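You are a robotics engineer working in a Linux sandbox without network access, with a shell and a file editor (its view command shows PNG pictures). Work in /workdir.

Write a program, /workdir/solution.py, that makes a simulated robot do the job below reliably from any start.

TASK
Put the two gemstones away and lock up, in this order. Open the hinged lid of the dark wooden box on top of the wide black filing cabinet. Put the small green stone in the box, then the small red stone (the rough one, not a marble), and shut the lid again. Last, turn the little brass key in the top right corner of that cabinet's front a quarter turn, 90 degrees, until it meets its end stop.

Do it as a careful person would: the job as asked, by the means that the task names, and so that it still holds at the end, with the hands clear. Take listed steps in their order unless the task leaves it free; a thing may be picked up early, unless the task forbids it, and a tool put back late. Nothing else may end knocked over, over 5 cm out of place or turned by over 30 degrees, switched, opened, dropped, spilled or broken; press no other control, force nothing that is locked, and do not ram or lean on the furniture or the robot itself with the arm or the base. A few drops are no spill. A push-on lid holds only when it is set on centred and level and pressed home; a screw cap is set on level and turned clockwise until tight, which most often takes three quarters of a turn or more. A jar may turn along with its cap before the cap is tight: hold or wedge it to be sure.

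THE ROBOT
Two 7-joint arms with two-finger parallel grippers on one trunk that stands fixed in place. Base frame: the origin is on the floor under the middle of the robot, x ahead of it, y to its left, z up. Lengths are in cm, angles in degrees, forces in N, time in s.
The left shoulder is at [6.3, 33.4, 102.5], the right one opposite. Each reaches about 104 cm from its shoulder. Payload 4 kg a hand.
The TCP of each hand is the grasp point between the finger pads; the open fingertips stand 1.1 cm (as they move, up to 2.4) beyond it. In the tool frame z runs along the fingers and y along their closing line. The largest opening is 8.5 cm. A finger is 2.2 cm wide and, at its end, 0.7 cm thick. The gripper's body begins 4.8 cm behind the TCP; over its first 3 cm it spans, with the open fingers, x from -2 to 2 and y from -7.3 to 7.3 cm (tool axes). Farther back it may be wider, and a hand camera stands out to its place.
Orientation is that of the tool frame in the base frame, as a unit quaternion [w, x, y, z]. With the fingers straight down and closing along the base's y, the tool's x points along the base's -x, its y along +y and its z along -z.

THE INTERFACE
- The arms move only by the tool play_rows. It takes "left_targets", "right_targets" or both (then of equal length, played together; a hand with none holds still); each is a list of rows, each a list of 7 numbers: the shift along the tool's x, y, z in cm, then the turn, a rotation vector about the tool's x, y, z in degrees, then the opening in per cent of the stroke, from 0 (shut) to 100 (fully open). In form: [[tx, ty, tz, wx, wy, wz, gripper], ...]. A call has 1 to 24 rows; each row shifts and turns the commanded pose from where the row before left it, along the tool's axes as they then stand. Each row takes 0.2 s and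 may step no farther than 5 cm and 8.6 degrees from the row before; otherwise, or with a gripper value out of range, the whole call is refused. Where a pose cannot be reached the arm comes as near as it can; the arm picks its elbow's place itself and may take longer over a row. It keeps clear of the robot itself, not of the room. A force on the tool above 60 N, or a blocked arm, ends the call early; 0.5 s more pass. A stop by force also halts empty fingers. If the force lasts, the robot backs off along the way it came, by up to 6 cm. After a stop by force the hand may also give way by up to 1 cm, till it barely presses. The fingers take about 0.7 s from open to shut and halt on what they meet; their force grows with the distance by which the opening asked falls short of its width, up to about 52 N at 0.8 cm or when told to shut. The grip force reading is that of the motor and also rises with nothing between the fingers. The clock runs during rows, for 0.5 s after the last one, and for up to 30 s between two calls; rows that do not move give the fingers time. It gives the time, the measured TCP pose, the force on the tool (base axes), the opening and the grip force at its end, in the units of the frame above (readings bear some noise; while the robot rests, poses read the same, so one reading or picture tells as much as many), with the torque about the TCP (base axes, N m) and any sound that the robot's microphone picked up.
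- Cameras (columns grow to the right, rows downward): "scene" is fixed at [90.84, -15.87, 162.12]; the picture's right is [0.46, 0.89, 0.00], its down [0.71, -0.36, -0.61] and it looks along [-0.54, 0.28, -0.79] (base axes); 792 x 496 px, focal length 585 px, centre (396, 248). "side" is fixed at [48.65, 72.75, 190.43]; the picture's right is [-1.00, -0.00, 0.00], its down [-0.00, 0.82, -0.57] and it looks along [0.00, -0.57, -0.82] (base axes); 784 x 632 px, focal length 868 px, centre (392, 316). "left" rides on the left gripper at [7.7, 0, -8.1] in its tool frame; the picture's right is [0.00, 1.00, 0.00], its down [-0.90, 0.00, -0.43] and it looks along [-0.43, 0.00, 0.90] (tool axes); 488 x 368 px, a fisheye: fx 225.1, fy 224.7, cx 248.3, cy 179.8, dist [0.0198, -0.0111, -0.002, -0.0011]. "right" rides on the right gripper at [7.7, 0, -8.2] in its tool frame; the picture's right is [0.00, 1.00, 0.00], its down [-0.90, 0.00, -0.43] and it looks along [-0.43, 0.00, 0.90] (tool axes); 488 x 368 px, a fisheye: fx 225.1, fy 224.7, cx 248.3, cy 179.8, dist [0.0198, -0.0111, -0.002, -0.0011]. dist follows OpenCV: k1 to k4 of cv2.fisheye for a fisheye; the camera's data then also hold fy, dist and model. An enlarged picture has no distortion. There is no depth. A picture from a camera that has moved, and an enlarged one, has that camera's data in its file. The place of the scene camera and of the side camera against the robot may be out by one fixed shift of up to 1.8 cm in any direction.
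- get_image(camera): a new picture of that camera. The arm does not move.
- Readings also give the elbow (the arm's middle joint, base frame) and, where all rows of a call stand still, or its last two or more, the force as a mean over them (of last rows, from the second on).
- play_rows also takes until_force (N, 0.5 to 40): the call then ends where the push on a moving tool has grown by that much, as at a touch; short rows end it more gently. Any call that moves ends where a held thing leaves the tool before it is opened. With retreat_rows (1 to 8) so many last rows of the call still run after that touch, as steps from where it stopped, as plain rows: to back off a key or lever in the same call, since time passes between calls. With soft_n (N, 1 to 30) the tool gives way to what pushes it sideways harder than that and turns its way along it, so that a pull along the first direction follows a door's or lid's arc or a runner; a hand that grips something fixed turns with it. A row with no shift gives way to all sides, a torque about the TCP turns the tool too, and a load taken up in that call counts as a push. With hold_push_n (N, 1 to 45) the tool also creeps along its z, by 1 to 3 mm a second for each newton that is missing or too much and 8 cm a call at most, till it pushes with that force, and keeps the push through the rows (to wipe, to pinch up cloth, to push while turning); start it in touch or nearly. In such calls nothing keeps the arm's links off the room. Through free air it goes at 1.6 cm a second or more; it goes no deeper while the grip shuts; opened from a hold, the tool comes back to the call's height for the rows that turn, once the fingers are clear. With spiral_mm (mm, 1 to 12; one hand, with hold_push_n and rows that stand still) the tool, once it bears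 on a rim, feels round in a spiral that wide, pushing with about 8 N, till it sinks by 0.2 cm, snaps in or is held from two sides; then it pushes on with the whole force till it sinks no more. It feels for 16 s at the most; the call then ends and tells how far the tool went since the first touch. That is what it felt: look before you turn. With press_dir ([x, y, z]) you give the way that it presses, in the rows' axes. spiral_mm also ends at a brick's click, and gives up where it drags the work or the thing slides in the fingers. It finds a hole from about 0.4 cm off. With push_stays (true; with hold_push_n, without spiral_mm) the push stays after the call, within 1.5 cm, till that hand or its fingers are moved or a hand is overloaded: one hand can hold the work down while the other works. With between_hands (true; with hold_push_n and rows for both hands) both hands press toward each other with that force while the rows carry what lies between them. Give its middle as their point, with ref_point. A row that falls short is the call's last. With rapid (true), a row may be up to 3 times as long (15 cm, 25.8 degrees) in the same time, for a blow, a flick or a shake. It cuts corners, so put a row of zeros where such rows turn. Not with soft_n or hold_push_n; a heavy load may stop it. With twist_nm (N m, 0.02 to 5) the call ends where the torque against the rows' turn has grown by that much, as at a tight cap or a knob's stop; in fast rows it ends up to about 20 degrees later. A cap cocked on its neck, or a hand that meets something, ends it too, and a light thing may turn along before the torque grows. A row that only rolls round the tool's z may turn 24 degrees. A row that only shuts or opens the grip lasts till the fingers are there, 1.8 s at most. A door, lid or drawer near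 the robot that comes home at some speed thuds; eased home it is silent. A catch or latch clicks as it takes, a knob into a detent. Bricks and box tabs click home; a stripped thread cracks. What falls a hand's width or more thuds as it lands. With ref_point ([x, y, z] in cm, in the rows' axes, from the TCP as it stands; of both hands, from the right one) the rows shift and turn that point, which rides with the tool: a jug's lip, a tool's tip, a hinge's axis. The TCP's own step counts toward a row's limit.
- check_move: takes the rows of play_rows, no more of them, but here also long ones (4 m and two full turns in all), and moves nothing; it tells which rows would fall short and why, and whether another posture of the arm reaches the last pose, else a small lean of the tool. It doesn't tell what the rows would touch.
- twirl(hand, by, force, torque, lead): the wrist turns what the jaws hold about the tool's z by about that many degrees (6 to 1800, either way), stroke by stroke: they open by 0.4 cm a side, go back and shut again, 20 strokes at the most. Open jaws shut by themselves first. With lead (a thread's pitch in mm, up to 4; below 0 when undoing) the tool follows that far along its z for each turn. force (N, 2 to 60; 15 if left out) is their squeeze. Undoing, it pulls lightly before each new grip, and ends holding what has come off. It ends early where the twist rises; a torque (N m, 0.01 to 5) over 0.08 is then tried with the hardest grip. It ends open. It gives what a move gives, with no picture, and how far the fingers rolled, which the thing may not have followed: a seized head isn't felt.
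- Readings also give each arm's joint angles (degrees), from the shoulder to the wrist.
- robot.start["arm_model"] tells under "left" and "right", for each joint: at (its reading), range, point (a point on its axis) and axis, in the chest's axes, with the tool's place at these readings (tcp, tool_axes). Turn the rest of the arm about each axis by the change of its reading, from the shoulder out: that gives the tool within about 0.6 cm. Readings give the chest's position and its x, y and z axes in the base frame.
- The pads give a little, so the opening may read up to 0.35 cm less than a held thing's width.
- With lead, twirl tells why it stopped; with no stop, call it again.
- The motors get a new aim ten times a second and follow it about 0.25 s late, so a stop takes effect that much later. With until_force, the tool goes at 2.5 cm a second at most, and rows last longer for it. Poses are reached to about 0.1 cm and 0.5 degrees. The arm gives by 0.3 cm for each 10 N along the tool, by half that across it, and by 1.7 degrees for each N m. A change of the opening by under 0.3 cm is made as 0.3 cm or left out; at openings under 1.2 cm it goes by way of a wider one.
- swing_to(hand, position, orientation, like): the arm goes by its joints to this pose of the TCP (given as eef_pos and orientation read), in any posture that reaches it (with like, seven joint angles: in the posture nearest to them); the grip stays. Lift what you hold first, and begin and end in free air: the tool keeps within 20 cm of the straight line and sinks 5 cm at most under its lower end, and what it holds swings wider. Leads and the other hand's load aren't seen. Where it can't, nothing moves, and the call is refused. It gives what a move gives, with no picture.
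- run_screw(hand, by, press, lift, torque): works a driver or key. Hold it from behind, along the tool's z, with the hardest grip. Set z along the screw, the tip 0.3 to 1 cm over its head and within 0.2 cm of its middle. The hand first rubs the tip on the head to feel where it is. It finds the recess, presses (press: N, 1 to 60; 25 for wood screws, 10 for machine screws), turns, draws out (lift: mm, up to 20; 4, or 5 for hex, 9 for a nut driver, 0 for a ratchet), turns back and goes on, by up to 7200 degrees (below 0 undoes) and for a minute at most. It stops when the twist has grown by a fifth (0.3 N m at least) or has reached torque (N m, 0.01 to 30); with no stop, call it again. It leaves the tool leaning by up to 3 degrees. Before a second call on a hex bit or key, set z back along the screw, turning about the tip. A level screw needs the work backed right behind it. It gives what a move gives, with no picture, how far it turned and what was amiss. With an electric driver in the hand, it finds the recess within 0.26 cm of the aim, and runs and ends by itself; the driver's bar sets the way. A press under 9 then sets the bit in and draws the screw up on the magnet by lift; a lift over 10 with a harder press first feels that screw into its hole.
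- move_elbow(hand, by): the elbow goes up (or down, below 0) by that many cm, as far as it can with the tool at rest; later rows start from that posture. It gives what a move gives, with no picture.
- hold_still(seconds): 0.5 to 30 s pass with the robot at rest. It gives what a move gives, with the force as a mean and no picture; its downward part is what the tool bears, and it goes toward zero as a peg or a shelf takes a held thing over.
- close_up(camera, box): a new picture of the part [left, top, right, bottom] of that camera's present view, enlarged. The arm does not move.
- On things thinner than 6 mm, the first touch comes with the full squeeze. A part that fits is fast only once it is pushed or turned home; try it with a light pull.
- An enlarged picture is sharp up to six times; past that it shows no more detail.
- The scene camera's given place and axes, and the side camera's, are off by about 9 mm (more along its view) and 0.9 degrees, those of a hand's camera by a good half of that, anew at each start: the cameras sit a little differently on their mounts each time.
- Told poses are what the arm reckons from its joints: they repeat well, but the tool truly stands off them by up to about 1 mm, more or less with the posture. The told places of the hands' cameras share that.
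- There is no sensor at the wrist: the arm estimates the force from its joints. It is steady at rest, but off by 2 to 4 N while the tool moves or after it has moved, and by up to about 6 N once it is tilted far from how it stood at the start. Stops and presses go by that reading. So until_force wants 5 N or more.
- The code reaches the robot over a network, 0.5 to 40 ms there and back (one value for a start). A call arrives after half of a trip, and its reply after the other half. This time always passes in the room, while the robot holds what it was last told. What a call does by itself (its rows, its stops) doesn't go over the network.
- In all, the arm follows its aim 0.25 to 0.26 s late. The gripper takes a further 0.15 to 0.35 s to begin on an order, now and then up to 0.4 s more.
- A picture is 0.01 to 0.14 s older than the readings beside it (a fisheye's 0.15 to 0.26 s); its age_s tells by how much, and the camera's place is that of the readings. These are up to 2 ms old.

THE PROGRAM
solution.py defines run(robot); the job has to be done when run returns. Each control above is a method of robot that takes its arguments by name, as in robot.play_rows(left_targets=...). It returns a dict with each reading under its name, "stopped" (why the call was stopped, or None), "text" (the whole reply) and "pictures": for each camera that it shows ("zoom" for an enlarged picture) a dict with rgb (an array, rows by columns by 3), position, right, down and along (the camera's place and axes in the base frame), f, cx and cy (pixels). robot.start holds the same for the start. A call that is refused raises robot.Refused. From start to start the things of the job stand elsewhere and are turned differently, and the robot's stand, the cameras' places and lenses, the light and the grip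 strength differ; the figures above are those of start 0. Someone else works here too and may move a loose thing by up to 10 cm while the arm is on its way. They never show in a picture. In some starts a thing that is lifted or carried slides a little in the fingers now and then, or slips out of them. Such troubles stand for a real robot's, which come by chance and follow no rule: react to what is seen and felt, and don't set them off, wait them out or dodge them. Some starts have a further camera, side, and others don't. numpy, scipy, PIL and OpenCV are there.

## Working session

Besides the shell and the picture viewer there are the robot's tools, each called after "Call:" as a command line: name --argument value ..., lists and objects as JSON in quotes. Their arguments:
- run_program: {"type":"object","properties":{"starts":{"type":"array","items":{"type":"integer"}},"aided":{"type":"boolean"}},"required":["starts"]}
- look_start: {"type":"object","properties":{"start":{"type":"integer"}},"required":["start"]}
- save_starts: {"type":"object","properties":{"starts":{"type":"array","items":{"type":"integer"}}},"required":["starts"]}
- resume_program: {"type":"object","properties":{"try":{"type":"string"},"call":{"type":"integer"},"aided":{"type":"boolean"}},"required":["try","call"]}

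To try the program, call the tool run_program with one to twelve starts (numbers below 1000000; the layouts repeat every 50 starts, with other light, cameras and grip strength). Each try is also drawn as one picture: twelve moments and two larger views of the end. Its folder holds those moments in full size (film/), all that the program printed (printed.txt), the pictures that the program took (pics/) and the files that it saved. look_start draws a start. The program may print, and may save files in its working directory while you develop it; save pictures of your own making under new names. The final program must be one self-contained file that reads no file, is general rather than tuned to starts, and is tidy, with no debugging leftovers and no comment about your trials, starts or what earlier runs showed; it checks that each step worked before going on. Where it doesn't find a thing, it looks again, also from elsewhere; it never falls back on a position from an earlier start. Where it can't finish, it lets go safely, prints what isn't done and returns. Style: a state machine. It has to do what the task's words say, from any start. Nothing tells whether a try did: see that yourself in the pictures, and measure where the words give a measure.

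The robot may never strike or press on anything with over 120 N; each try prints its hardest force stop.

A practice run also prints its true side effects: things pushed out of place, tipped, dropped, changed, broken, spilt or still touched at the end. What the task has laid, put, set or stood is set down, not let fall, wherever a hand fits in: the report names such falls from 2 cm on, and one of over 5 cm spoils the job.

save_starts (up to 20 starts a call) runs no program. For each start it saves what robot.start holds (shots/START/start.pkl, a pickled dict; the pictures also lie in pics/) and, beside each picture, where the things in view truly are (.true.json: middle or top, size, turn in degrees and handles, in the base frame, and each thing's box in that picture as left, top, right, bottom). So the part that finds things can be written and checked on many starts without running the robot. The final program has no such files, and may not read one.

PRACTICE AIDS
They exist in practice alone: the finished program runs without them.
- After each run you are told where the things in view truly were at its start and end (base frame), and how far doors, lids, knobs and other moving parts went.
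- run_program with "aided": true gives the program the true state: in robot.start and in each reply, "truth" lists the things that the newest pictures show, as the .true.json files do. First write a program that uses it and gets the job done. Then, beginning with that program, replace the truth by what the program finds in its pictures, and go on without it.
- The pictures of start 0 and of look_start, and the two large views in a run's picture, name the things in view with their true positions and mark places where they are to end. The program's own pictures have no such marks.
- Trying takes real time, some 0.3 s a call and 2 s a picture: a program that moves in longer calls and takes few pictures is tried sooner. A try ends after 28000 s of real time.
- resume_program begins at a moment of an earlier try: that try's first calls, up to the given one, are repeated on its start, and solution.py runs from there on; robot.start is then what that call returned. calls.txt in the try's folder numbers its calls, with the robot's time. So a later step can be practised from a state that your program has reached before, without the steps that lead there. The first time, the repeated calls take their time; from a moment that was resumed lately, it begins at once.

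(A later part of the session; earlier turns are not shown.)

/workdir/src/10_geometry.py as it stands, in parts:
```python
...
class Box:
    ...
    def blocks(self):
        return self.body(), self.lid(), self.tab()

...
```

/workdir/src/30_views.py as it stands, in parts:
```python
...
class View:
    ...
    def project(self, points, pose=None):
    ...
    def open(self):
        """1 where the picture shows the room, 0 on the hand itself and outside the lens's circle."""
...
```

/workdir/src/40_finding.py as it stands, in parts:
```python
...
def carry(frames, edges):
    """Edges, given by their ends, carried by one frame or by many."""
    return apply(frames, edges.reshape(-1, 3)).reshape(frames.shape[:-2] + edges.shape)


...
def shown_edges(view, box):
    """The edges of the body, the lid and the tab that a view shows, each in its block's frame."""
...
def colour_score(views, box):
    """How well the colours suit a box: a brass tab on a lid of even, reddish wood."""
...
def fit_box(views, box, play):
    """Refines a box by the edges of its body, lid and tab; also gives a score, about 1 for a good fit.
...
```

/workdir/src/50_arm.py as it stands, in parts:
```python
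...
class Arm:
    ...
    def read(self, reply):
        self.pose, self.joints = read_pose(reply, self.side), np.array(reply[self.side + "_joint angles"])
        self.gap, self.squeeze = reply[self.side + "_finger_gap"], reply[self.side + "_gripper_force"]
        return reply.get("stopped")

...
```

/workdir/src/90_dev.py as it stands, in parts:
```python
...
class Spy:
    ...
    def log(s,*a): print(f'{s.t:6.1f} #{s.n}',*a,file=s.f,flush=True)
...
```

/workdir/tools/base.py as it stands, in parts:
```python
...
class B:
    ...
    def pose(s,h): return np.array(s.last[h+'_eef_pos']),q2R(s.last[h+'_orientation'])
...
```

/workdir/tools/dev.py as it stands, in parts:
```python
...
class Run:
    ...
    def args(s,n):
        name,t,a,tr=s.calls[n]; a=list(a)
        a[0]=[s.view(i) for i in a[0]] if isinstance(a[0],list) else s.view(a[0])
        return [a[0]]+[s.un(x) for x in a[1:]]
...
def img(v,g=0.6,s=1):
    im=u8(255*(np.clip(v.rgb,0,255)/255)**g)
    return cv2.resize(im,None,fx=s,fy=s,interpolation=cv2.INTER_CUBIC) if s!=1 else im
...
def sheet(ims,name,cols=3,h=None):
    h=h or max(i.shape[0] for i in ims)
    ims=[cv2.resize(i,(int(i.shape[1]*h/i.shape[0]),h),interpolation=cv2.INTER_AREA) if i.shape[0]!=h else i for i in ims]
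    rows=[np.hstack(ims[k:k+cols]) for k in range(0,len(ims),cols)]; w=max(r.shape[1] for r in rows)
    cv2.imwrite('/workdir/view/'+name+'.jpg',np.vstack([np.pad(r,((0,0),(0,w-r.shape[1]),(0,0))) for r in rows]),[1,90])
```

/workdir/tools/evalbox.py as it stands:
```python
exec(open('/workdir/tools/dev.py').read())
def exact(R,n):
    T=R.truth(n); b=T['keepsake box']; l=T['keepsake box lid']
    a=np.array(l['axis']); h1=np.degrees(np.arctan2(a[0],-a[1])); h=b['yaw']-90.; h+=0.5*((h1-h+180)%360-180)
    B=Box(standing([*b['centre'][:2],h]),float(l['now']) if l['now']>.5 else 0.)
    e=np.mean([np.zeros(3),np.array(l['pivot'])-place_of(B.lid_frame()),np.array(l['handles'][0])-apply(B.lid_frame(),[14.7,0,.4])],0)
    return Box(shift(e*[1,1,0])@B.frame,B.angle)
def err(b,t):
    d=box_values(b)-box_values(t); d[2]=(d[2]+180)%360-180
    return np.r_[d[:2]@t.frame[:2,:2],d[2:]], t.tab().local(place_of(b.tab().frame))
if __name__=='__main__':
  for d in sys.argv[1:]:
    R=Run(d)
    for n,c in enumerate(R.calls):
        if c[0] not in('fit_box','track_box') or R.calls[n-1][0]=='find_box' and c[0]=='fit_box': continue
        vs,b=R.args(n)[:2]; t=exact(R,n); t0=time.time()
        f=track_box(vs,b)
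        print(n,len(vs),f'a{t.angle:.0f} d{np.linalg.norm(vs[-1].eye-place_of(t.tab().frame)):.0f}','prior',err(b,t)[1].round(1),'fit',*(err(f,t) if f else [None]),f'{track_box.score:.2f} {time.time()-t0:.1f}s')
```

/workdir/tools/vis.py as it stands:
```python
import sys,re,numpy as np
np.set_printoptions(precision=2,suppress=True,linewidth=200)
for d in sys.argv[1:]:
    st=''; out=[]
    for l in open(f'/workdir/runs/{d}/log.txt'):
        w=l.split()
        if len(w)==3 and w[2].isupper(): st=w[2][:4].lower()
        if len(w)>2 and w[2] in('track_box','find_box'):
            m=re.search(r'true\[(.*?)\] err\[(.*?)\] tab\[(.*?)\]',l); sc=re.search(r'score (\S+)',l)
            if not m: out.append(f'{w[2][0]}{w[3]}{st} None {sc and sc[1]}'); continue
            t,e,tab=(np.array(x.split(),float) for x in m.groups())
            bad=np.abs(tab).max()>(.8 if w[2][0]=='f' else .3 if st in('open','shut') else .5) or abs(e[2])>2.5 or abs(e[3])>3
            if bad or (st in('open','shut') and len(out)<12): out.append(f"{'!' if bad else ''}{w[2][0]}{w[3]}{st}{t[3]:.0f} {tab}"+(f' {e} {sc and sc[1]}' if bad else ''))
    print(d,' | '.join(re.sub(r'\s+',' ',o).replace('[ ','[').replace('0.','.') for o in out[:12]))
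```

Call:
run_program --starts '[2,6,9,10,11,12,13,15]' --aided true

```text
start 2: the program ran to its end; ended at 470 s after 260 calls; force stops 0; side effects: none; picture: runs/011_start2/film.png
truly, at the start (base frame, cm): keepsake box lid middle [57.1, -5.4, 82.8], turned to -0.0 degrees (shut 0.0, open 100.0); malachite stone middle [57.2, 4.6, 72.9], turned 2.0 degrees; keepsake box middle [57.1, -5.4, 77.0], turned -178.0 degrees; jasper stone middle [69.3, -1.7, 72.9], turned 0.0 degrees; filing cabinet key middle [48.9, -13.5, 70.1], turned to -0.0 degrees (shut 0.0, open 90.0)
truly, at the end (base frame, cm): keepsake box lid middle [56.9, -5.7, 82.8], turned to -0.0 degrees (shut 0.0, open 100.0); malachite stone middle [54.8, -3.3, 73.8], turned 39.0 degrees; keepsake box middle [56.9, -5.8, 77.0], turned -179.0 degrees; jasper stone middle [57.2, -6.5, 73.6], turned -55.0 degrees; filing cabinet key middle [48.9, -13.5, 70.1], turned to -0.0 degrees (shut 0.0, open 90.0)
truly, parts that move: keepsake box lid turns from 0 (shut) to 100 (open) degrees: -0 at the start, -0 to 97.6 on the way, -0 at the end; filing cabinet key turns from 0 (shut) to 90 (open) degrees: -0 at the start, -0 to -0 on the way, -0 at the end; wide filing cabinet upper drawer slides from 0 (shut) to 496 (open) mm: 0 at the start, 0 to 0 on the way, 0 at the end; fan speed dial turns from 0 (shut) to 120 (open) degrees: -0 at the start, -0 to -0 on the way, -0 at the end
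turn_key: neither arm can get there
turn_key: neither arm can get there
turn_key: neither arm can get there
turn_key: neither arm can get there
turn_key: neither arm can get there
Not done: the key is not turned

start 6: the program ran to its end; ended at 757 s after 281 calls; force stops 0; side effects: malachite was dropped, not set down; picture: runs/011_start6/film.png
truly, at the start (base frame, cm): keepsake box lid middle [66.4, 1.0, 82.8], turned to -0.0 degrees (shut 0.0, open 100.0); malachite stone middle [52.4, 3.1, 72.9], turned 118.0 degrees; keepsake box middle [66.4, 1.0, 77.0], turned 83.0 degrees; jasper stone middle [63.9, 16.4, 72.9], turned 151.0 degrees; filing cabinet key middle [48.9, -8.5, 70.1], turned to -0.0 degrees (shut 0.0, open 90.0)
truly, at the end (base frame, cm): keepsake box lid middle [57.8, 2.0, 89.0], turned to 97.1 degrees (shut 0.0, open 100.0); malachite stone middle [66.8, 1.3, 73.6], turned -154.0 degrees; keepsake box middle [66.3, 1.0, 77.0], turned 83.0 degrees; jasper stone middle [63.9, 16.4, 72.9], turned 151.0 degrees; filing cabinet key middle [48.9, -8.5, 70.1], turned to -0.0 degrees (shut 0.0, open 90.0); marble middle [55.9, 31.0, 73.2], turned 0.0 degrees; marble middle [55.9, 29.0, 73.2], turned 0.0 degrees
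truly, parts that move: keepsake box lid turns from 0 (shut) to 100 (open) degrees: -0 at the start, -0 to 97.1 on the way, 97.1 at the end; filing cabinet key turns from 0 (shut) to 90 (open) degrees: -0 at the start, -0 to -0 on the way, -0 at the end; wide filing cabinet upper drawer slides from 0 (shut) to 496 (open) mm: 0 at the start, 0 to 0 on the way, 0 at the end; narrow filing cabinet top drawer slides from 0 (shut) to 368 (open) mm: 0 at the start, 0 to 0 on the way, 0 at the end
stow_stone: the box is not where it was
survey: the box is not in sight
survey: the box is not in sight
survey: the box is not in sight
stow_stone: the right arm was stopped on its way (stopped (right hand): the held thing left the tool; the commanded pose is now the measured one)
locate_stone: the green stone is not in sight
locate_stone: the green stone is not in sight
locate_stone: the green stone is not in sight
locate_stone: the green stone is not where it was
locate_stone: the green stone is not in sight
Not done: the green stone is not in the box; the red stone is not in the box; the lid is not shut; the key is not turned

start 9: the program ran to its end; ended at 421 s after 235 calls; force stops 0; side effects: none; picture: runs/011_start9/film.png
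truly, at the start (base frame, cm): keepsake box lid middle [66.3, -5.2, 82.8], turned to -0.0 degrees (shut 0.0, open 100.0); malachite stone middle [59.8, 8.3, 72.9], turned -175.0 degrees; keepsake box middle [66.3, -5.2, 77.0], turned 119.0 degrees; jasper stone middle [72.9, 18.2, 72.9], turned -90.0 degrees; filing cabinet key middle [53.9, -13.5, 70.1], turned to -0.0 degrees (shut 0.0, open 90.0); marble middle [60.9, 24.0, 73.2], turned 0.0 degrees; marble middle [60.9, 26.0, 73.2], turned 0.0 degrees; small dish middle [61.5, 25.0, 72.9], turned 0.0 degrees; marble middle [62.7, 25.0, 73.2], turned 0.0 degrees
truly, at the end (base frame, cm): keepsake box lid middle [66.2, -5.2, 82.8], turned to -0.0 degrees (shut 0.0, open 100.0); malachite stone middle [68.2, -6.0, 73.7], turned 159.0 degrees; keepsake box middle [66.2, -5.2, 77.0], turned 119.0 degrees; jasper stone middle [64.5, -2.8, 73.6], turned -172.0 degrees; filing cabinet key middle [53.9, -13.5, 70.1], turned to 90.0 degrees (shut 0.0, open 90.0)
truly, parts that move: keepsake box lid turns from 0 (shut) to 100 (open) degrees: -0 at the start, -0 to 97.5 on the way, -0 at the end; filing cabinet key turns from 0 (shut) to 90 (open) degrees: -0 at the start, -0 to 90 on the way, 90 at the end; wide filing cabinet upper drawer slides from 0 (shut) to 496 (open) mm: 0 at the start, 0 to 0 on the way, 0 at the end
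stow_stone: the box is not where it was
check_key: the key stands 38 degrees short of its stop
Done.

start 10: the program ran to its end; ended at 324 s after 191 calls; force stops 0; side effects: none; picture: runs/011_start10/film.png
truly, at the start (base frame, cm): keepsake box lid middle [78.7, -6.9, 82.8], turned to -0.0 degrees (shut 0.0, open 100.0); malachite stone middle [66.9, 15.2, 72.9], turned 8.0 degrees; keepsake box middle [78.7, -6.9, 77.0], turned -94.0 degrees; jasper stone middle [67.1, -4.4, 72.9], turned 72.0 degrees; filing cabinet key middle [58.9, -8.5, 70.1], turned to -0.0 degrees (shut 0.0, open 90.0)
truly, at the end (base frame, cm): keepsake box lid middle [78.6, -6.8, 82.8], turned to -0.0 degrees (shut 0.0, open 100.0); malachite stone middle [81.8, -4.3, 73.8], turned -10.0 degrees; keepsake box middle [78.7, -6.8, 77.0], turned -94.0 degrees; jasper stone middle [79.3, -6.2, 73.6], turned 125.0 degrees; filing cabinet key middle [58.9, -8.5, 70.1], turned to 90.0 degrees (shut 0.0, open 90.0)
truly, parts that move: keepsake box lid turns from 0 (shut) to 100 (open) degrees: -0 at the start, -0 to 96.9 on the way, -0 at the end; filing cabinet key turns from 0 (shut) to 90 (open) degrees: -0 at the start, -0 to 90 on the way, 90 at the end; wide filing cabinet upper drawer slides from 0 (shut) to 496 (open) mm: 0 at the start, 0 to 0 on the way, 0 at the end
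pick_stone: the stone is not in the fingers
Done.

start 11: the program ran to its end; ended at 344 s after 203 calls; force stops 0; side effects: none; picture: runs/011_start11/film.png
truly, at the start (base frame, cm): keepsake box lid middle [67.6, -6.1, 82.8], turned to -0.0 degrees (shut 0.0, open 100.0); malachite stone middle [75.4, 14.6, 72.9], turned -8.0 degrees; keepsake box middle [67.6, -6.1, 77.0], turned 10.0 degrees; jasper stone middle [64.1, 22.8, 72.9], turned -90.0 degrees; filing cabinet key middle [58.9, -8.5, 70.1], turned to -0.0 degrees (shut 0.0, open 90.0)
truly, at the end (base frame, cm): keepsake box lid middle [67.6, -6.1, 82.8], turned to -0.0 degrees (shut 0.0, open 100.0); malachite stone middle [68.3, -2.4, 73.8], turned -46.0 degrees; keepsake box middle [67.6, -6.0, 77.0], turned 10.0 degrees; jasper stone middle [67.3, -6.8, 73.6], turned 152.0 degrees; filing cabinet key middle [58.9, -8.5, 70.1], turned to 90.0 degrees (shut 0.0, open 90.0)
truly, parts that move: keepsake box lid turns from 0 (shut) to 100 (open) degrees: -0 at the start, -0 to 96.4 on the way, -0 at the end; filing cabinet key turns from 0 (shut) to 90 (open) degrees: -0 at the start, -0 to 90 on the way, 90 at the end; wide filing cabinet upper drawer slides from 0 (shut) to 496 (open) mm: 0 at the start, 0 to 0 on the way, 0 at the end; fan speed dial turns from 0 (shut) to 120 (open) degrees: -0 at the start, -0 to -0 on the way, -0 at the end
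pick_stone: the green stone is not where it was
Done.

start 12: the program ran to its end; ended at 447 s after 212 calls; force stops 0; side effects: none; picture: runs/011_start12/film.png
truly, at the start (base frame, cm): keepsake box lid middle [75.5, -6.5, 82.8], turned to -0.0 degrees (shut 0.0, open 100.0); malachite stone middle [58.3, -6.5, 72.9], turned 144.0 degrees; keepsake box middle [75.5, -6.5, 77.0], turned -174.0 degrees; jasper stone middle [76.4, 17.9, 72.9], turned 101.0 degrees; filing cabinet key middle [53.9, -8.5, 70.1], turned to -0.0 degrees (shut 0.0, open 90.0); marble middle [60.9, 29.0, 73.2], turned 0.0 degrees; marble middle [60.9, 31.0, 73.2], turned 0.0 degrees; small dish middle [61.5, 30.0, 72.9], turned 0.0 degrees
truly, at the end (base frame, cm): keepsake box lid middle [75.8, -6.7, 82.8], turned to -0.0 degrees (shut 0.0, open 100.0); malachite stone middle [78.4, -8.9, 73.8], turned 129.0 degrees; keepsake box middle [75.8, -6.7, 77.0], turned -174.0 degrees; jasper stone middle [77.7, -4.7, 73.7], turned -143.0 degrees; filing cabinet key middle [53.9, -8.5, 70.1], turned to 90.0 degrees (shut 0.0, open 90.0)
truly, parts that move: keepsake box lid turns from 0 (shut) to 100 (open) degrees: -0 at the start, -0 to 97.8 on the way, -0 at the end; filing cabinet key turns from 0 (shut) to 90 (open) degrees: -0 at the start, -0 to 90 on the way, 90 at the end; wide filing cabinet upper drawer slides from 0 (shut) to 496 (open) mm: 0 at the start, 0 to 0 on the way, 0 at the end
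pick_stone: the green stone is not where it was
survey: the box is not in sight
Done.

start 13: the program ran to its end; ended at 277 s after 167 calls; force stops 0; side effects: none; picture: runs/011_start13/film.png
truly, at the start (base frame, cm): keepsake box lid middle [77.9, -10.8, 82.8], turned to -0.0 degrees (shut 0.0, open 100.0); malachite stone middle [56.7, 12.8, 72.9], turned 59.0 degrees; keepsake box middle [77.9, -10.8, 77.0], turned -29.0 degrees; jasper stone middle [57.9, -2.9, 72.9], turned -175.0 degrees; filing cabinet key middle [48.9, -13.5, 70.1], turned to -0.0 degrees (shut 0.0, open 90.0); marble middle [55.9, 24.0, 73.2], turned 0.0 degrees; marble middle [55.9, 26.0, 73.2], turned 0.0 degrees; marble middle [57.7, 25.0, 73.2], turned 0.0 degrees; small dish middle [56.5, 25.0, 72.9], turned 0.0 degrees
truly, at the end (base frame, cm): keepsake box lid middle [78.2, -10.4, 82.8], turned to -0.0 degrees (shut 0.0, open 100.0); malachite stone middle [82.0, -9.9, 73.8], turned -3.0 degrees; keepsake box middle [78.2, -10.4, 77.0], turned -29.0 degrees; jasper stone middle [78.4, -9.3, 73.7], turned -159.0 degrees; filing cabinet key middle [48.9, -13.5, 70.1], turned to 90.0 degrees (shut 0.0, open 90.0)
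truly, parts that move: keepsake box lid turns from 0 (shut) to 100 (open) degrees: -0 at the start, -0 to 96 on the way, -0 at the end; filing cabinet key turns from 0 (shut) to 90 (open) degrees: -0 at the start, -0 to 90 on the way, 90 at the end; wide filing cabinet upper drawer slides from 0 (shut) to 496 (open) mm: 0 at the start, 0 to 0 on the way, 0 at the end
Done.

start 15: the program ran to its end; ended at 321 s after 178 calls; force stops 0; side effects: none; picture: runs/011_start15/film.png
truly, at the start (base frame, cm): keepsake box lid middle [62.0, -0.9, 82.8], turned to -0.0 degrees (shut 0.0, open 100.0); malachite stone middle [70.0, 19.9, 72.9], turned -62.0 degrees; keepsake box middle [62.0, -0.9, 77.0], turned 2.0 degrees; jasper stone middle [61.7, 18.5, 72.9], turned 85.0 degrees; filing cabinet key middle [53.9, -8.5, 70.1], turned to -0.0 degrees (shut 0.0, open 90.0); marble middle [60.9, 29.0, 73.2], turned 0.0 degrees
truly, at the end (base frame, cm): keepsake box lid middle [62.0, -0.9, 82.8], turned to -0.0 degrees (shut 0.0, open 100.0); malachite stone middle [59.5, -2.6, 73.8], turned -150.0 degrees; keepsake box middle [62.0, -0.8, 77.0], turned 2.0 degrees; jasper stone middle [62.8, 0.2, 73.6], turned -48.0 degrees; filing cabinet key middle [53.9, -8.5, 70.1], turned to 90.0 degrees (shut 0.0, open 90.0)
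truly, parts that move: keepsake box lid turns from 0 (shut) to 100 (open) degrees: -0 at the start, -0 to 97.6 on the way, -0 at the end; filing cabinet key turns from 0 (shut) to 90 (open) degrees: -0 at the start, -0 to 90 on the way, 90 at the end; wide filing cabinet upper drawer slides from 0 (shut) to 496 (open) mm: 0 at the start, 0 to 0 on the way, 0 at the end
Done.
```

```bash
cd /workdir && cat > tools/tr.sh <<'E'
#!/bin/bash
# tr.sh RUN [before] [max]: log lines before each TROUBLE, without swings/looks
grep -v -E "\.swing|plan_look|plan_transit|find_goblet|find_dish" /workdir/runs/$1/log.txt | grep -B${2:-6} TROUBLE | sed -e 's/  */ /g' -e 's/\[ /[/g' -e 's/; the commanded pose.*heard/ heard/' | cut -c1-200 | head -${3:-40}
E
chmod +x tools/tr.sh; for r in 6 ; do echo == $r; tools/tr.sh 011_start$r 7 44; done; for r in 2; do echo == $r; tools/tr.sh 011_start$r 5 6; done; for r in 9 10 11 12; do echo == $r; tools/tr.sh 011_start$r 7; done
```

```text
== 6
 106.5 #63 .rows r 7 g59 F [1.5, -1.0, -2.4] T [0.11, -0.1, 0.12] gap 5.04 0.0 
 107.5 #65 find_stone [15] [51.21 3.19 72.92] green true [52.4, 3.1, 72.9] 118.0 0.0s 
 109.5 #66 .rows r 1 g0 F [1.6, 0.3, 0.4] T [-0.09, -0.02, 0.04] gap 2.52 47.8 
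 111.4 #67 .rows r 7 g0 F [2.0, 0.5, -0.2] T [-0.08, 0.2, -0.01] gap 2.52 47.9 
 111.4 #67 STOW_STONE
 111.4 #67 plan_stow r Plan c0.7 gap2.5 0.0064422849237895236 q[18. 53. -22. 54. 11. 60. 2.] green 0.7s 
 121.1 #73 track_box [16] None 2.3s score [0.66 0.83]
 121.1 #73 TROUBLE the box is not where it was
 121.1 #73 RECOVER
 124.4 #74 SURVEY
 132.2 #80 find_box [19] None 7.8s score [0.69]
 144.7 #83 find_box [22] None 13.9s score [0.78]
 163.3 #86 find_box [25] None 21.8s score [0.79]
 191.4 #89 find_box [28] None 31.5s score [0.51]
 191.4 #89 TROUBLE the box is not in sight
 191.4 #89 RECOVER
 222.4 #90 SURVEY
 231.7 #96 find_box [31] None 7.7s score [0.56]
 245.4 #99 find_box [34] None 14.1s score [0.53]
 263.7 #102 find_box [37] None 21.3s score [0.52]
 289.4 #105 find_box [40] None 31.3s score [0.53]
 289.4 #105 TROUBLE the box is not in sight
 289.4 #105 RECOVER
 320.5 #106 SURVEY
 327.6 #112 find_box [43] None 7.5s score [0.56]
 339.8 #115 find_box [46] None 12.9s score [0.71]
 357.5 #118 find_box [49] None 19.9s score [0.7]
 384.4 #121 find_box [52] None 28.9s score [0.73]
 384.4 #121 TROUBLE the box is not in sight
--
 480.8 #138 find_box [64] Box true[66.3 1. -7. 97.1] err[-0. -0.1 0.4 -0.1] tab[0. -0.2 -0.03] 29.6s score [0.85]
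 480.8 #138 find_stone [65] [64.45 15.69 72.92] red true [63.9, 16.4, 72.9] 151.0 0.1s 
 480.8 #138 INSPECT
 513.9 #142 track_box [66] Box true[66.3 1. -7. 97.1] err[-0.9 0.1 0.1 -3.1] tab[0.11 -0.03 0.06] 1.9s score [0.87]
 513.9 #142 find_stowed [67] None red true [63.9, 16.4, 72.9] 151.0 0.0s 
 513.9 #142 STOW_STONE
 513.9 #142 plan_stow r Plan c1.0 gap2.4 0.037807181269294624 q[28. 53. 1. 51. -6. 66. 6.] green 0.6s 
 518.5 #143 TROUBLE the right arm was stopped on its way (stopped (right hand): the held thing left the tool; the commanded pose is now the measured one)
--
 539.2 #155 find_stowed [75] None red true [63.9, 16.4, 72.9] 151.0 0.0s 
 539.2 #155 LOCATE_STONE
 545.1 #158 find_stone [76] None green true [66.8, 1.3, 73.6] -154.0 0.0s 
 548.4 #161 find_stone [77] None green true [66.8, 1.3, 73.6] -154.0 0.0s 
 553.0 #164 find_stone [78] None green true [66.8, 1.3, 73.6] -154.0 0.1s 
== 2
 222.3 #135 track_box [27] Box true[56.9 -5.8 91.1 0. ] err[0. 0.1 0. 0. ] tab[0.09 -0.02 0. ] 1.5s score [1.11]
 222.3 #135 TURN_KEY
 249.2 #148 find_key [28] Key[48.69 -13.58 70.06] -3.8 err[0.19 -0.08 -0.04] now -0.0 0.7s score [0.61 0.64]
 249.2 #148 plan_key r None 0.1s 
 249.2 #148 plan_key l None 0.0s 
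 249.2 #148 TROUBLE neither arm can get there
== 9
 134.2 #86 .rows r 8 g65 F [-2.3, 1.9, 1.6] T [-0.31, -0.19, -0.2] gap 5.48 0.0 
 135.2 #88 find_stone [22] [72.87 18.24 72.92] red true [72.9, 18.2, 72.9] -90.0 0.0s 
 136.6 #89 .rows r 1 g0 F [-2.5, 1.9, 2.0] T [-0.37, -0.27, -0.29] gap 3.0 43.0 
 138.2 #90 .rows r 5 g0 F [-1.4, 1.2, -0.8] T [-0.08, -0.2, -0.12] gap 3.0 42.7 
 138.2 #90 STOW_STONE
 138.2 #90 plan_stow r Plan c0.6 gap3.0 0.025340406909967937 q[21. 63. -9. 29. 3. 94. -42.] red 0.7s 
 146.9 #96 track_box [23] None 2.6s score [0.65 0.78]
 146.9 #96 TROUBLE the box is not where it was
--
 284.1 #163 .rows r 1 g0 F [-1.0, 1.2, 0.4] T [-0.13, -0.4, 0.26] gap 0.23 38.2 
 290.3 #164 .rows r 24 g0 F [-7.0, 6.8, 3.0] T [-1.14, 0.15, -0.37] gap 0.43 40.9 
 291.4 #165 .rows r 1 g29 F [-4.3, 2.6, 1.8] T [-0.24, 0.2, -0.54] gap 2.48 0.0 
 292.5 #166 .rows r 3 g29 F [-5.2, 5.0, 1.1] T [0.01, 0.27, -0.63] gap 2.48 0.1 
 292.5 #166 CHECK_KEY
 298.7 #170 .rows r 1 g100 F [-3.7, 2.4, 1.6] T [-0.34, -0.08, -0.41] gap 8.48 0.0 
 312.2 #179 find_key [41] Key[54.19 -13.75 69.46] 54.6 err[0.69 -0.25 -0.64] now 90.0 1.1s score [0.43 0.41]
 312.2 #179 TROUBLE the key stands 38 degrees short of its stop
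== 10
 133.9 #82 plan_pick r Plan c2.1 gap6.0 ((342.0), (10)) q[27. 54. -7. 61. 15. 59. -55.] red 0.3s 
 133.9 #82 plan_stow r Plan c2.2 gap3.1 0.46501096787959373 q[30. 65. 4. 30. 16. 74. -82.] red 0.7s 
 138.5 #84 .rows r 1 g70 F [1.1, 1.5, -2.1] T [-0.04, 0.13, -0.05] gap 6.04 0.1 
 139.5 #86 find_stone [21] [67.39 -4.54 72.92] red true [67.1, -4.4, 72.9] 72.0 0.0s 
 140.9 #87 .rows r 4 g70 F [-1.2, 1.9, 0.3] T [-0.25, -0.06, -0.32] gap 6.04 0.1 
 143.0 #88 .rows r 8 g70 F [1.8, 3.5, -0.6] T [-0.26, 0.14, -0.15] gap 6.04 0.0 
 145.6 #91 .rows r 1 g0 F [0.7, 3.0, 0.5] T [-0.16, 0.12, -0.19] gap 0.0 35.2 
 145.6 #91 TROUBLE the stone is not in the fingers
== 11
 87.1 #57 plan_pick r Plan c1.1 gap5.0 ((0.0), (30)) q[45. 66. 4. 42. 22. 52. -55.] green 0.2s 
 87.1 #57 plan_stow r Plan c0.6 gap2.8 0.02114181322107338 q[15. 50. -7. 59. -7. 61. -54.] green 0.7s 
 90.4 #59 .rows r 1 g59 F [-1.0, 1.9, -3.0] T [-0.31, -0.35, 0.0] gap 5.04 0.2 
 91.4 #61 find_stone [14] [75.65 14.76 72.92] green true [75.4, 14.6, 72.9] -8.0 0.0s 
 92.7 #62 .rows r 3 g59 F [-1.5, 1.0, -3.2] T [-0.08, -0.33, 0.19] gap 5.04 0.1 
 94.7 #63 .rows r 7 g59 F [-2.4, 1.2, -3.7] T [-0.09, -0.68, 0.12] gap 5.04 0.1 
 95.7 #65 find_stone [15] None green true [83.6, 15.8, 72.9] 1.0 0.0s 
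 95.7 #65 TROUBLE the green stone is not where it was
== 12
 88.5 #56 plan_pick r Plan c0.4 gap5.0 ((158.0), (0)) q[13. 52. -28. 71. 24. 63. 115.] green 0.5s 
 88.5 #56 plan_stow r Plan c1.0 gap2.8 0.1439322440990336 q[11. 64. -25. 32. 14. 73. 31.] green 0.6s 
 96.1 #58 .rows r 1 g59 F [2.3, 0.9, 0.5] T [-0.03, 0.02, -0.04] gap 5.0 0.2 
 97.2 #60 find_stone [14] [58.1 -6.35 72.92] green true [58.3, -6.5, 72.9] 144.0 0.0s 
 98.3 #61 .rows r 3 g59 F [2.4, 1.1, 0.1] T [-0.21, 0.26, 0.2] gap 5.0 0.1 
 100.1 #62 .rows r 6 g59 F [2.0, 0.5, 1.3] T [-0.02, 0.17, 0.1] gap 5.0 0.1 
 101.1 #64 find_stone [15] None green true [60.4, 2.4, 72.9] 144.0 0.0s 
 101.1 #64 TROUBLE the green stone is not where it was
--
 104.4 #67 .rows r 3 g70 F [1.3, 1.6, 1.1] T [-0.26, 0.03, 0.02] gap 6.0 0.0 
 104.4 #67 SURVEY
 113.3 #69 .rows r 1 g100 F [2.1, 1.2, 1.0] T [-0.14, 0.2, 0.02] gap 8.47 0.1 
 117.0 #74 find_box [18] None 7.8s score [0.66]
 127.7 #77 find_box [21] None 14.5s score [0.74]
 147.4 #80 find_box [24] None 22.2s score [0.79]
 174.7 #84 find_box [27] None 30.8s score [0.79]
 174.7 #84 TROUBLE the box is not in sight
```

```bash
cd /workdir && python3 tools/vis.py 011_start{2,6,9,10,11,12,13,15}; for r in 2 6 9 10 11 12 13 15; do echo $r $(grep -E "find_key|track_key" runs/011_start$r/log.txt | sed -e 's/.*Key\[[^]]*\]//' -e 's/  */ /g' -e 's/ [0-9.]*s score/ sc/' | head -5 | tr '\n' '|'); done
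```

```text
011_start2 t[8]open0 [-.11 -.03 . ] | t[9]open0 [-.13 -.03 . ] | t[25]shut98 [.06 -.01 .17] | t[26]shut98 [.05 -. .08]
011_start6 t[8]open0 [.01 .06 . ] | t[9]open0 [.04 .05 . ] | t[16]stow None [.66 | f[19]surv None [.69] | f[22]surv None [.78] | f[25]surv None [.79] | f[28]surv None [.51] | f[31]surv None [.56] | f[34]surv None [.53] | f[37]surv None [.52] | f[40]surv None [.53] | f[43]surv None [.56]
011_start9 t[8]open0 [.01 -.05 . ] | t[9]open0 [-. -.04 . ] | t[23]stow None [.65 | f[26]surv None [.72] | !f[29]surv98 [-. -.07 -.15] [.4 -.6 -4. -.4] [.81] | t[36]shut98 [.03 -.08 .09] | t[37]shut98 [.02 -.07 .06]
011_start10 t[8]open0 [. -.06 . ] | t[9]open0 [-.01 -.06 . ] | t[36]shut97 [. -.08 .02] | t[37]shut97 [-. -.07 .01]
011_start11 t[8]open0 [-.24 .11 . ] | t[9]open0 [-.15 .09 . ] | f[18]surv None [.63] | t[41]shut96 [.04 .18 .28] | t[42]shut96 [.04 .15 .27]
011_start12 t[8]open0 [.15 -.05 . ] | t[9]open0 [.12 -.06 . ] | f[18]surv None [.66] | f[21]surv None [.74] | f[24]surv None [.79] | f[27]surv None [.79] | f[30]surv None [.79] | t[53]shut98 [.02 -.16 .04] | t[54]shut98 [.02 -.16 .02]
011_start13 t[8]open0 [-.27 -.12 . ] | t[9]open0 [-.26 -.08 . ] | t[27]shut96 [.02 -.07 .19] | t[28]shut96 [.02 -.07 .17]
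011_start15 t[8]open0 [.01 .06 . ] | t[9]open0 [.06 .07 . ] | t[27]shut98 [.01 .04 -.01] | t[28]shut98 [.01 .04 .01]
2 -3.8 err[ 0.19 -0.08 -0.04] now -0.0 sc [0.61 0.64]| 0.2 err[ 0.27 0.11 -0.24] now -0.0 sc [0.6 0.61]| -1.3 err[ 0.2 -0.05 -0.08] now -0.0 sc [0.62 0.63]| -0.3 err[ 0.19 -0.05 -0.1 ] now -0.0 sc [0.74 0.77]| -5.8 err[ 0.17 0.07 -0.11] now -0.0 sc [0.68 0.65]|
6
9 3.0 err[ 0.09 -0.16 -0.01] now -0.0 sc [0.62 0.61]| 2.7 err[ 0.14 -0.03 -0.09] now -0.0 sc [0.59]| 54.6 err[ 0.69 -0.25 -0.64] now 90.0 sc [0.43 0.41]| 87.9 err[ 0.1 -0.08 -0.06] now 90.0 sc [0.49 0.5 ]| 87.8 err[ 0.2 -0.1 -0.14] now 90.0 sc [0.36]|
10 1.3 err[ 0.19 -0.02 0.13] now -0.0 sc [0.63 0.68]| 1.2 err[ 0.18 -0.03 0.14] now -0.0 sc [0.65]| 93.1 err[0.17 0.02 0. ] now 90.0 sc [0.64 0.65]|
11 -0.9 err[-0.04 0.14 0.29] now -0.0 sc [0.71 0.76]| 1.2 err[-0.05 0.1 0.32] now -0.0 sc [0.56]| 88.5 err[-0.15 -0.08 0.53] now 90.0 sc [0.45 0.52]|
12 1.4 err[0.21 0.15 0. ] now -0.0 sc [0.65 0.65]| 1.7 err[0.2 0.09 0.04] now -0.0 sc [0.54]| 89.8 err[ 0.24 0.17 -0.01] now 90.0 sc [0.48 0.49]|
13 0.4 err[0.23 0.01 0.1 ] now -0.0 sc [0.7 0.7]| 1.0 err[0.21 0.09 0.04] now -0.0 sc [0.64]| 96.5 err[ 0.17 -0.02 0.14] now 90.0 sc [0.48 0.49]|
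15 -0.1 err[ 0.29 -0.07 0.11] now -0.0 sc [0.88 0.89]| 0.3 err[0.31 0. 0.06] now -0.0 sc [0.68]| 85.6 err[ 0.22 -0.04 0.12] now 90.0 sc [0.5 0.5]|
```

```bash
cd /workdir && cat > /tmp/a.py <<'E'
exec(open('/workdir/tools/evalbox.py').read().split("if __name__")[0])
ims=[]
for d,n in [('011_start6',16),('011_start9',23),('011_start6',31),('011_start12',18),('011_start11',18)]:
    R=Run(d); vs=R.args(n)[0]; t=exact(R,n); f,s=fit_box(vs,t,.2)
    print(d,n,*err(f,t),round(s,2),'colour',round(colour_score(vs,f),2),[round(colour_score([v],f),2) for v in vs])
    for v in vs[:2 if n!=18 or d[-1]=='2' else 0]:
        im=img(v,s=1); 
        for bl,e in zip(f.blocks(),shown_edges(v,f)):
            for p in v.project(carry(bl.frame,e).mean(1)): cv2.circle(im,tuple(p.round().astype(int).tolist()),1,(0,255,0),-1)
        ims.append(im)
sheet(ims,'a',4,h=420)
E
python3 /tmp/a.py
```

```text
011_start6 16 [-0.12 -0.01  0.41  1.21] [ 0.   -0.07  0.43] 0.64 colour 0.26 [np.float32(0.28), np.float32(0.24)]
011_start9 23 [-0.2   0.24  1.41 -0.11] [0.03 0.01 0.16] 0.63 colour 0.22 [np.float32(0.23), np.float32(0.2)]
011_start6 31 [0.02 0.01 0.77 1.99] [-0.03 -0.12  0.48] 0.5 colour 0.0 [np.float32(0.0), np.float64(0.18)]
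011_start12 18 [-0.23 -0.09  0.03 -0.44] [ 0.03 -0.1   0.11] 0.77 colour 0.35 [np.float32(0.35), np.float32(0.33)]
011_start11 18 [-0.41  0.03  0.35 -0.72] [ 0.05 -0.02  0.23] 0.81 colour 0.21 [np.float32(0.21), np.float64(0.18)]
```

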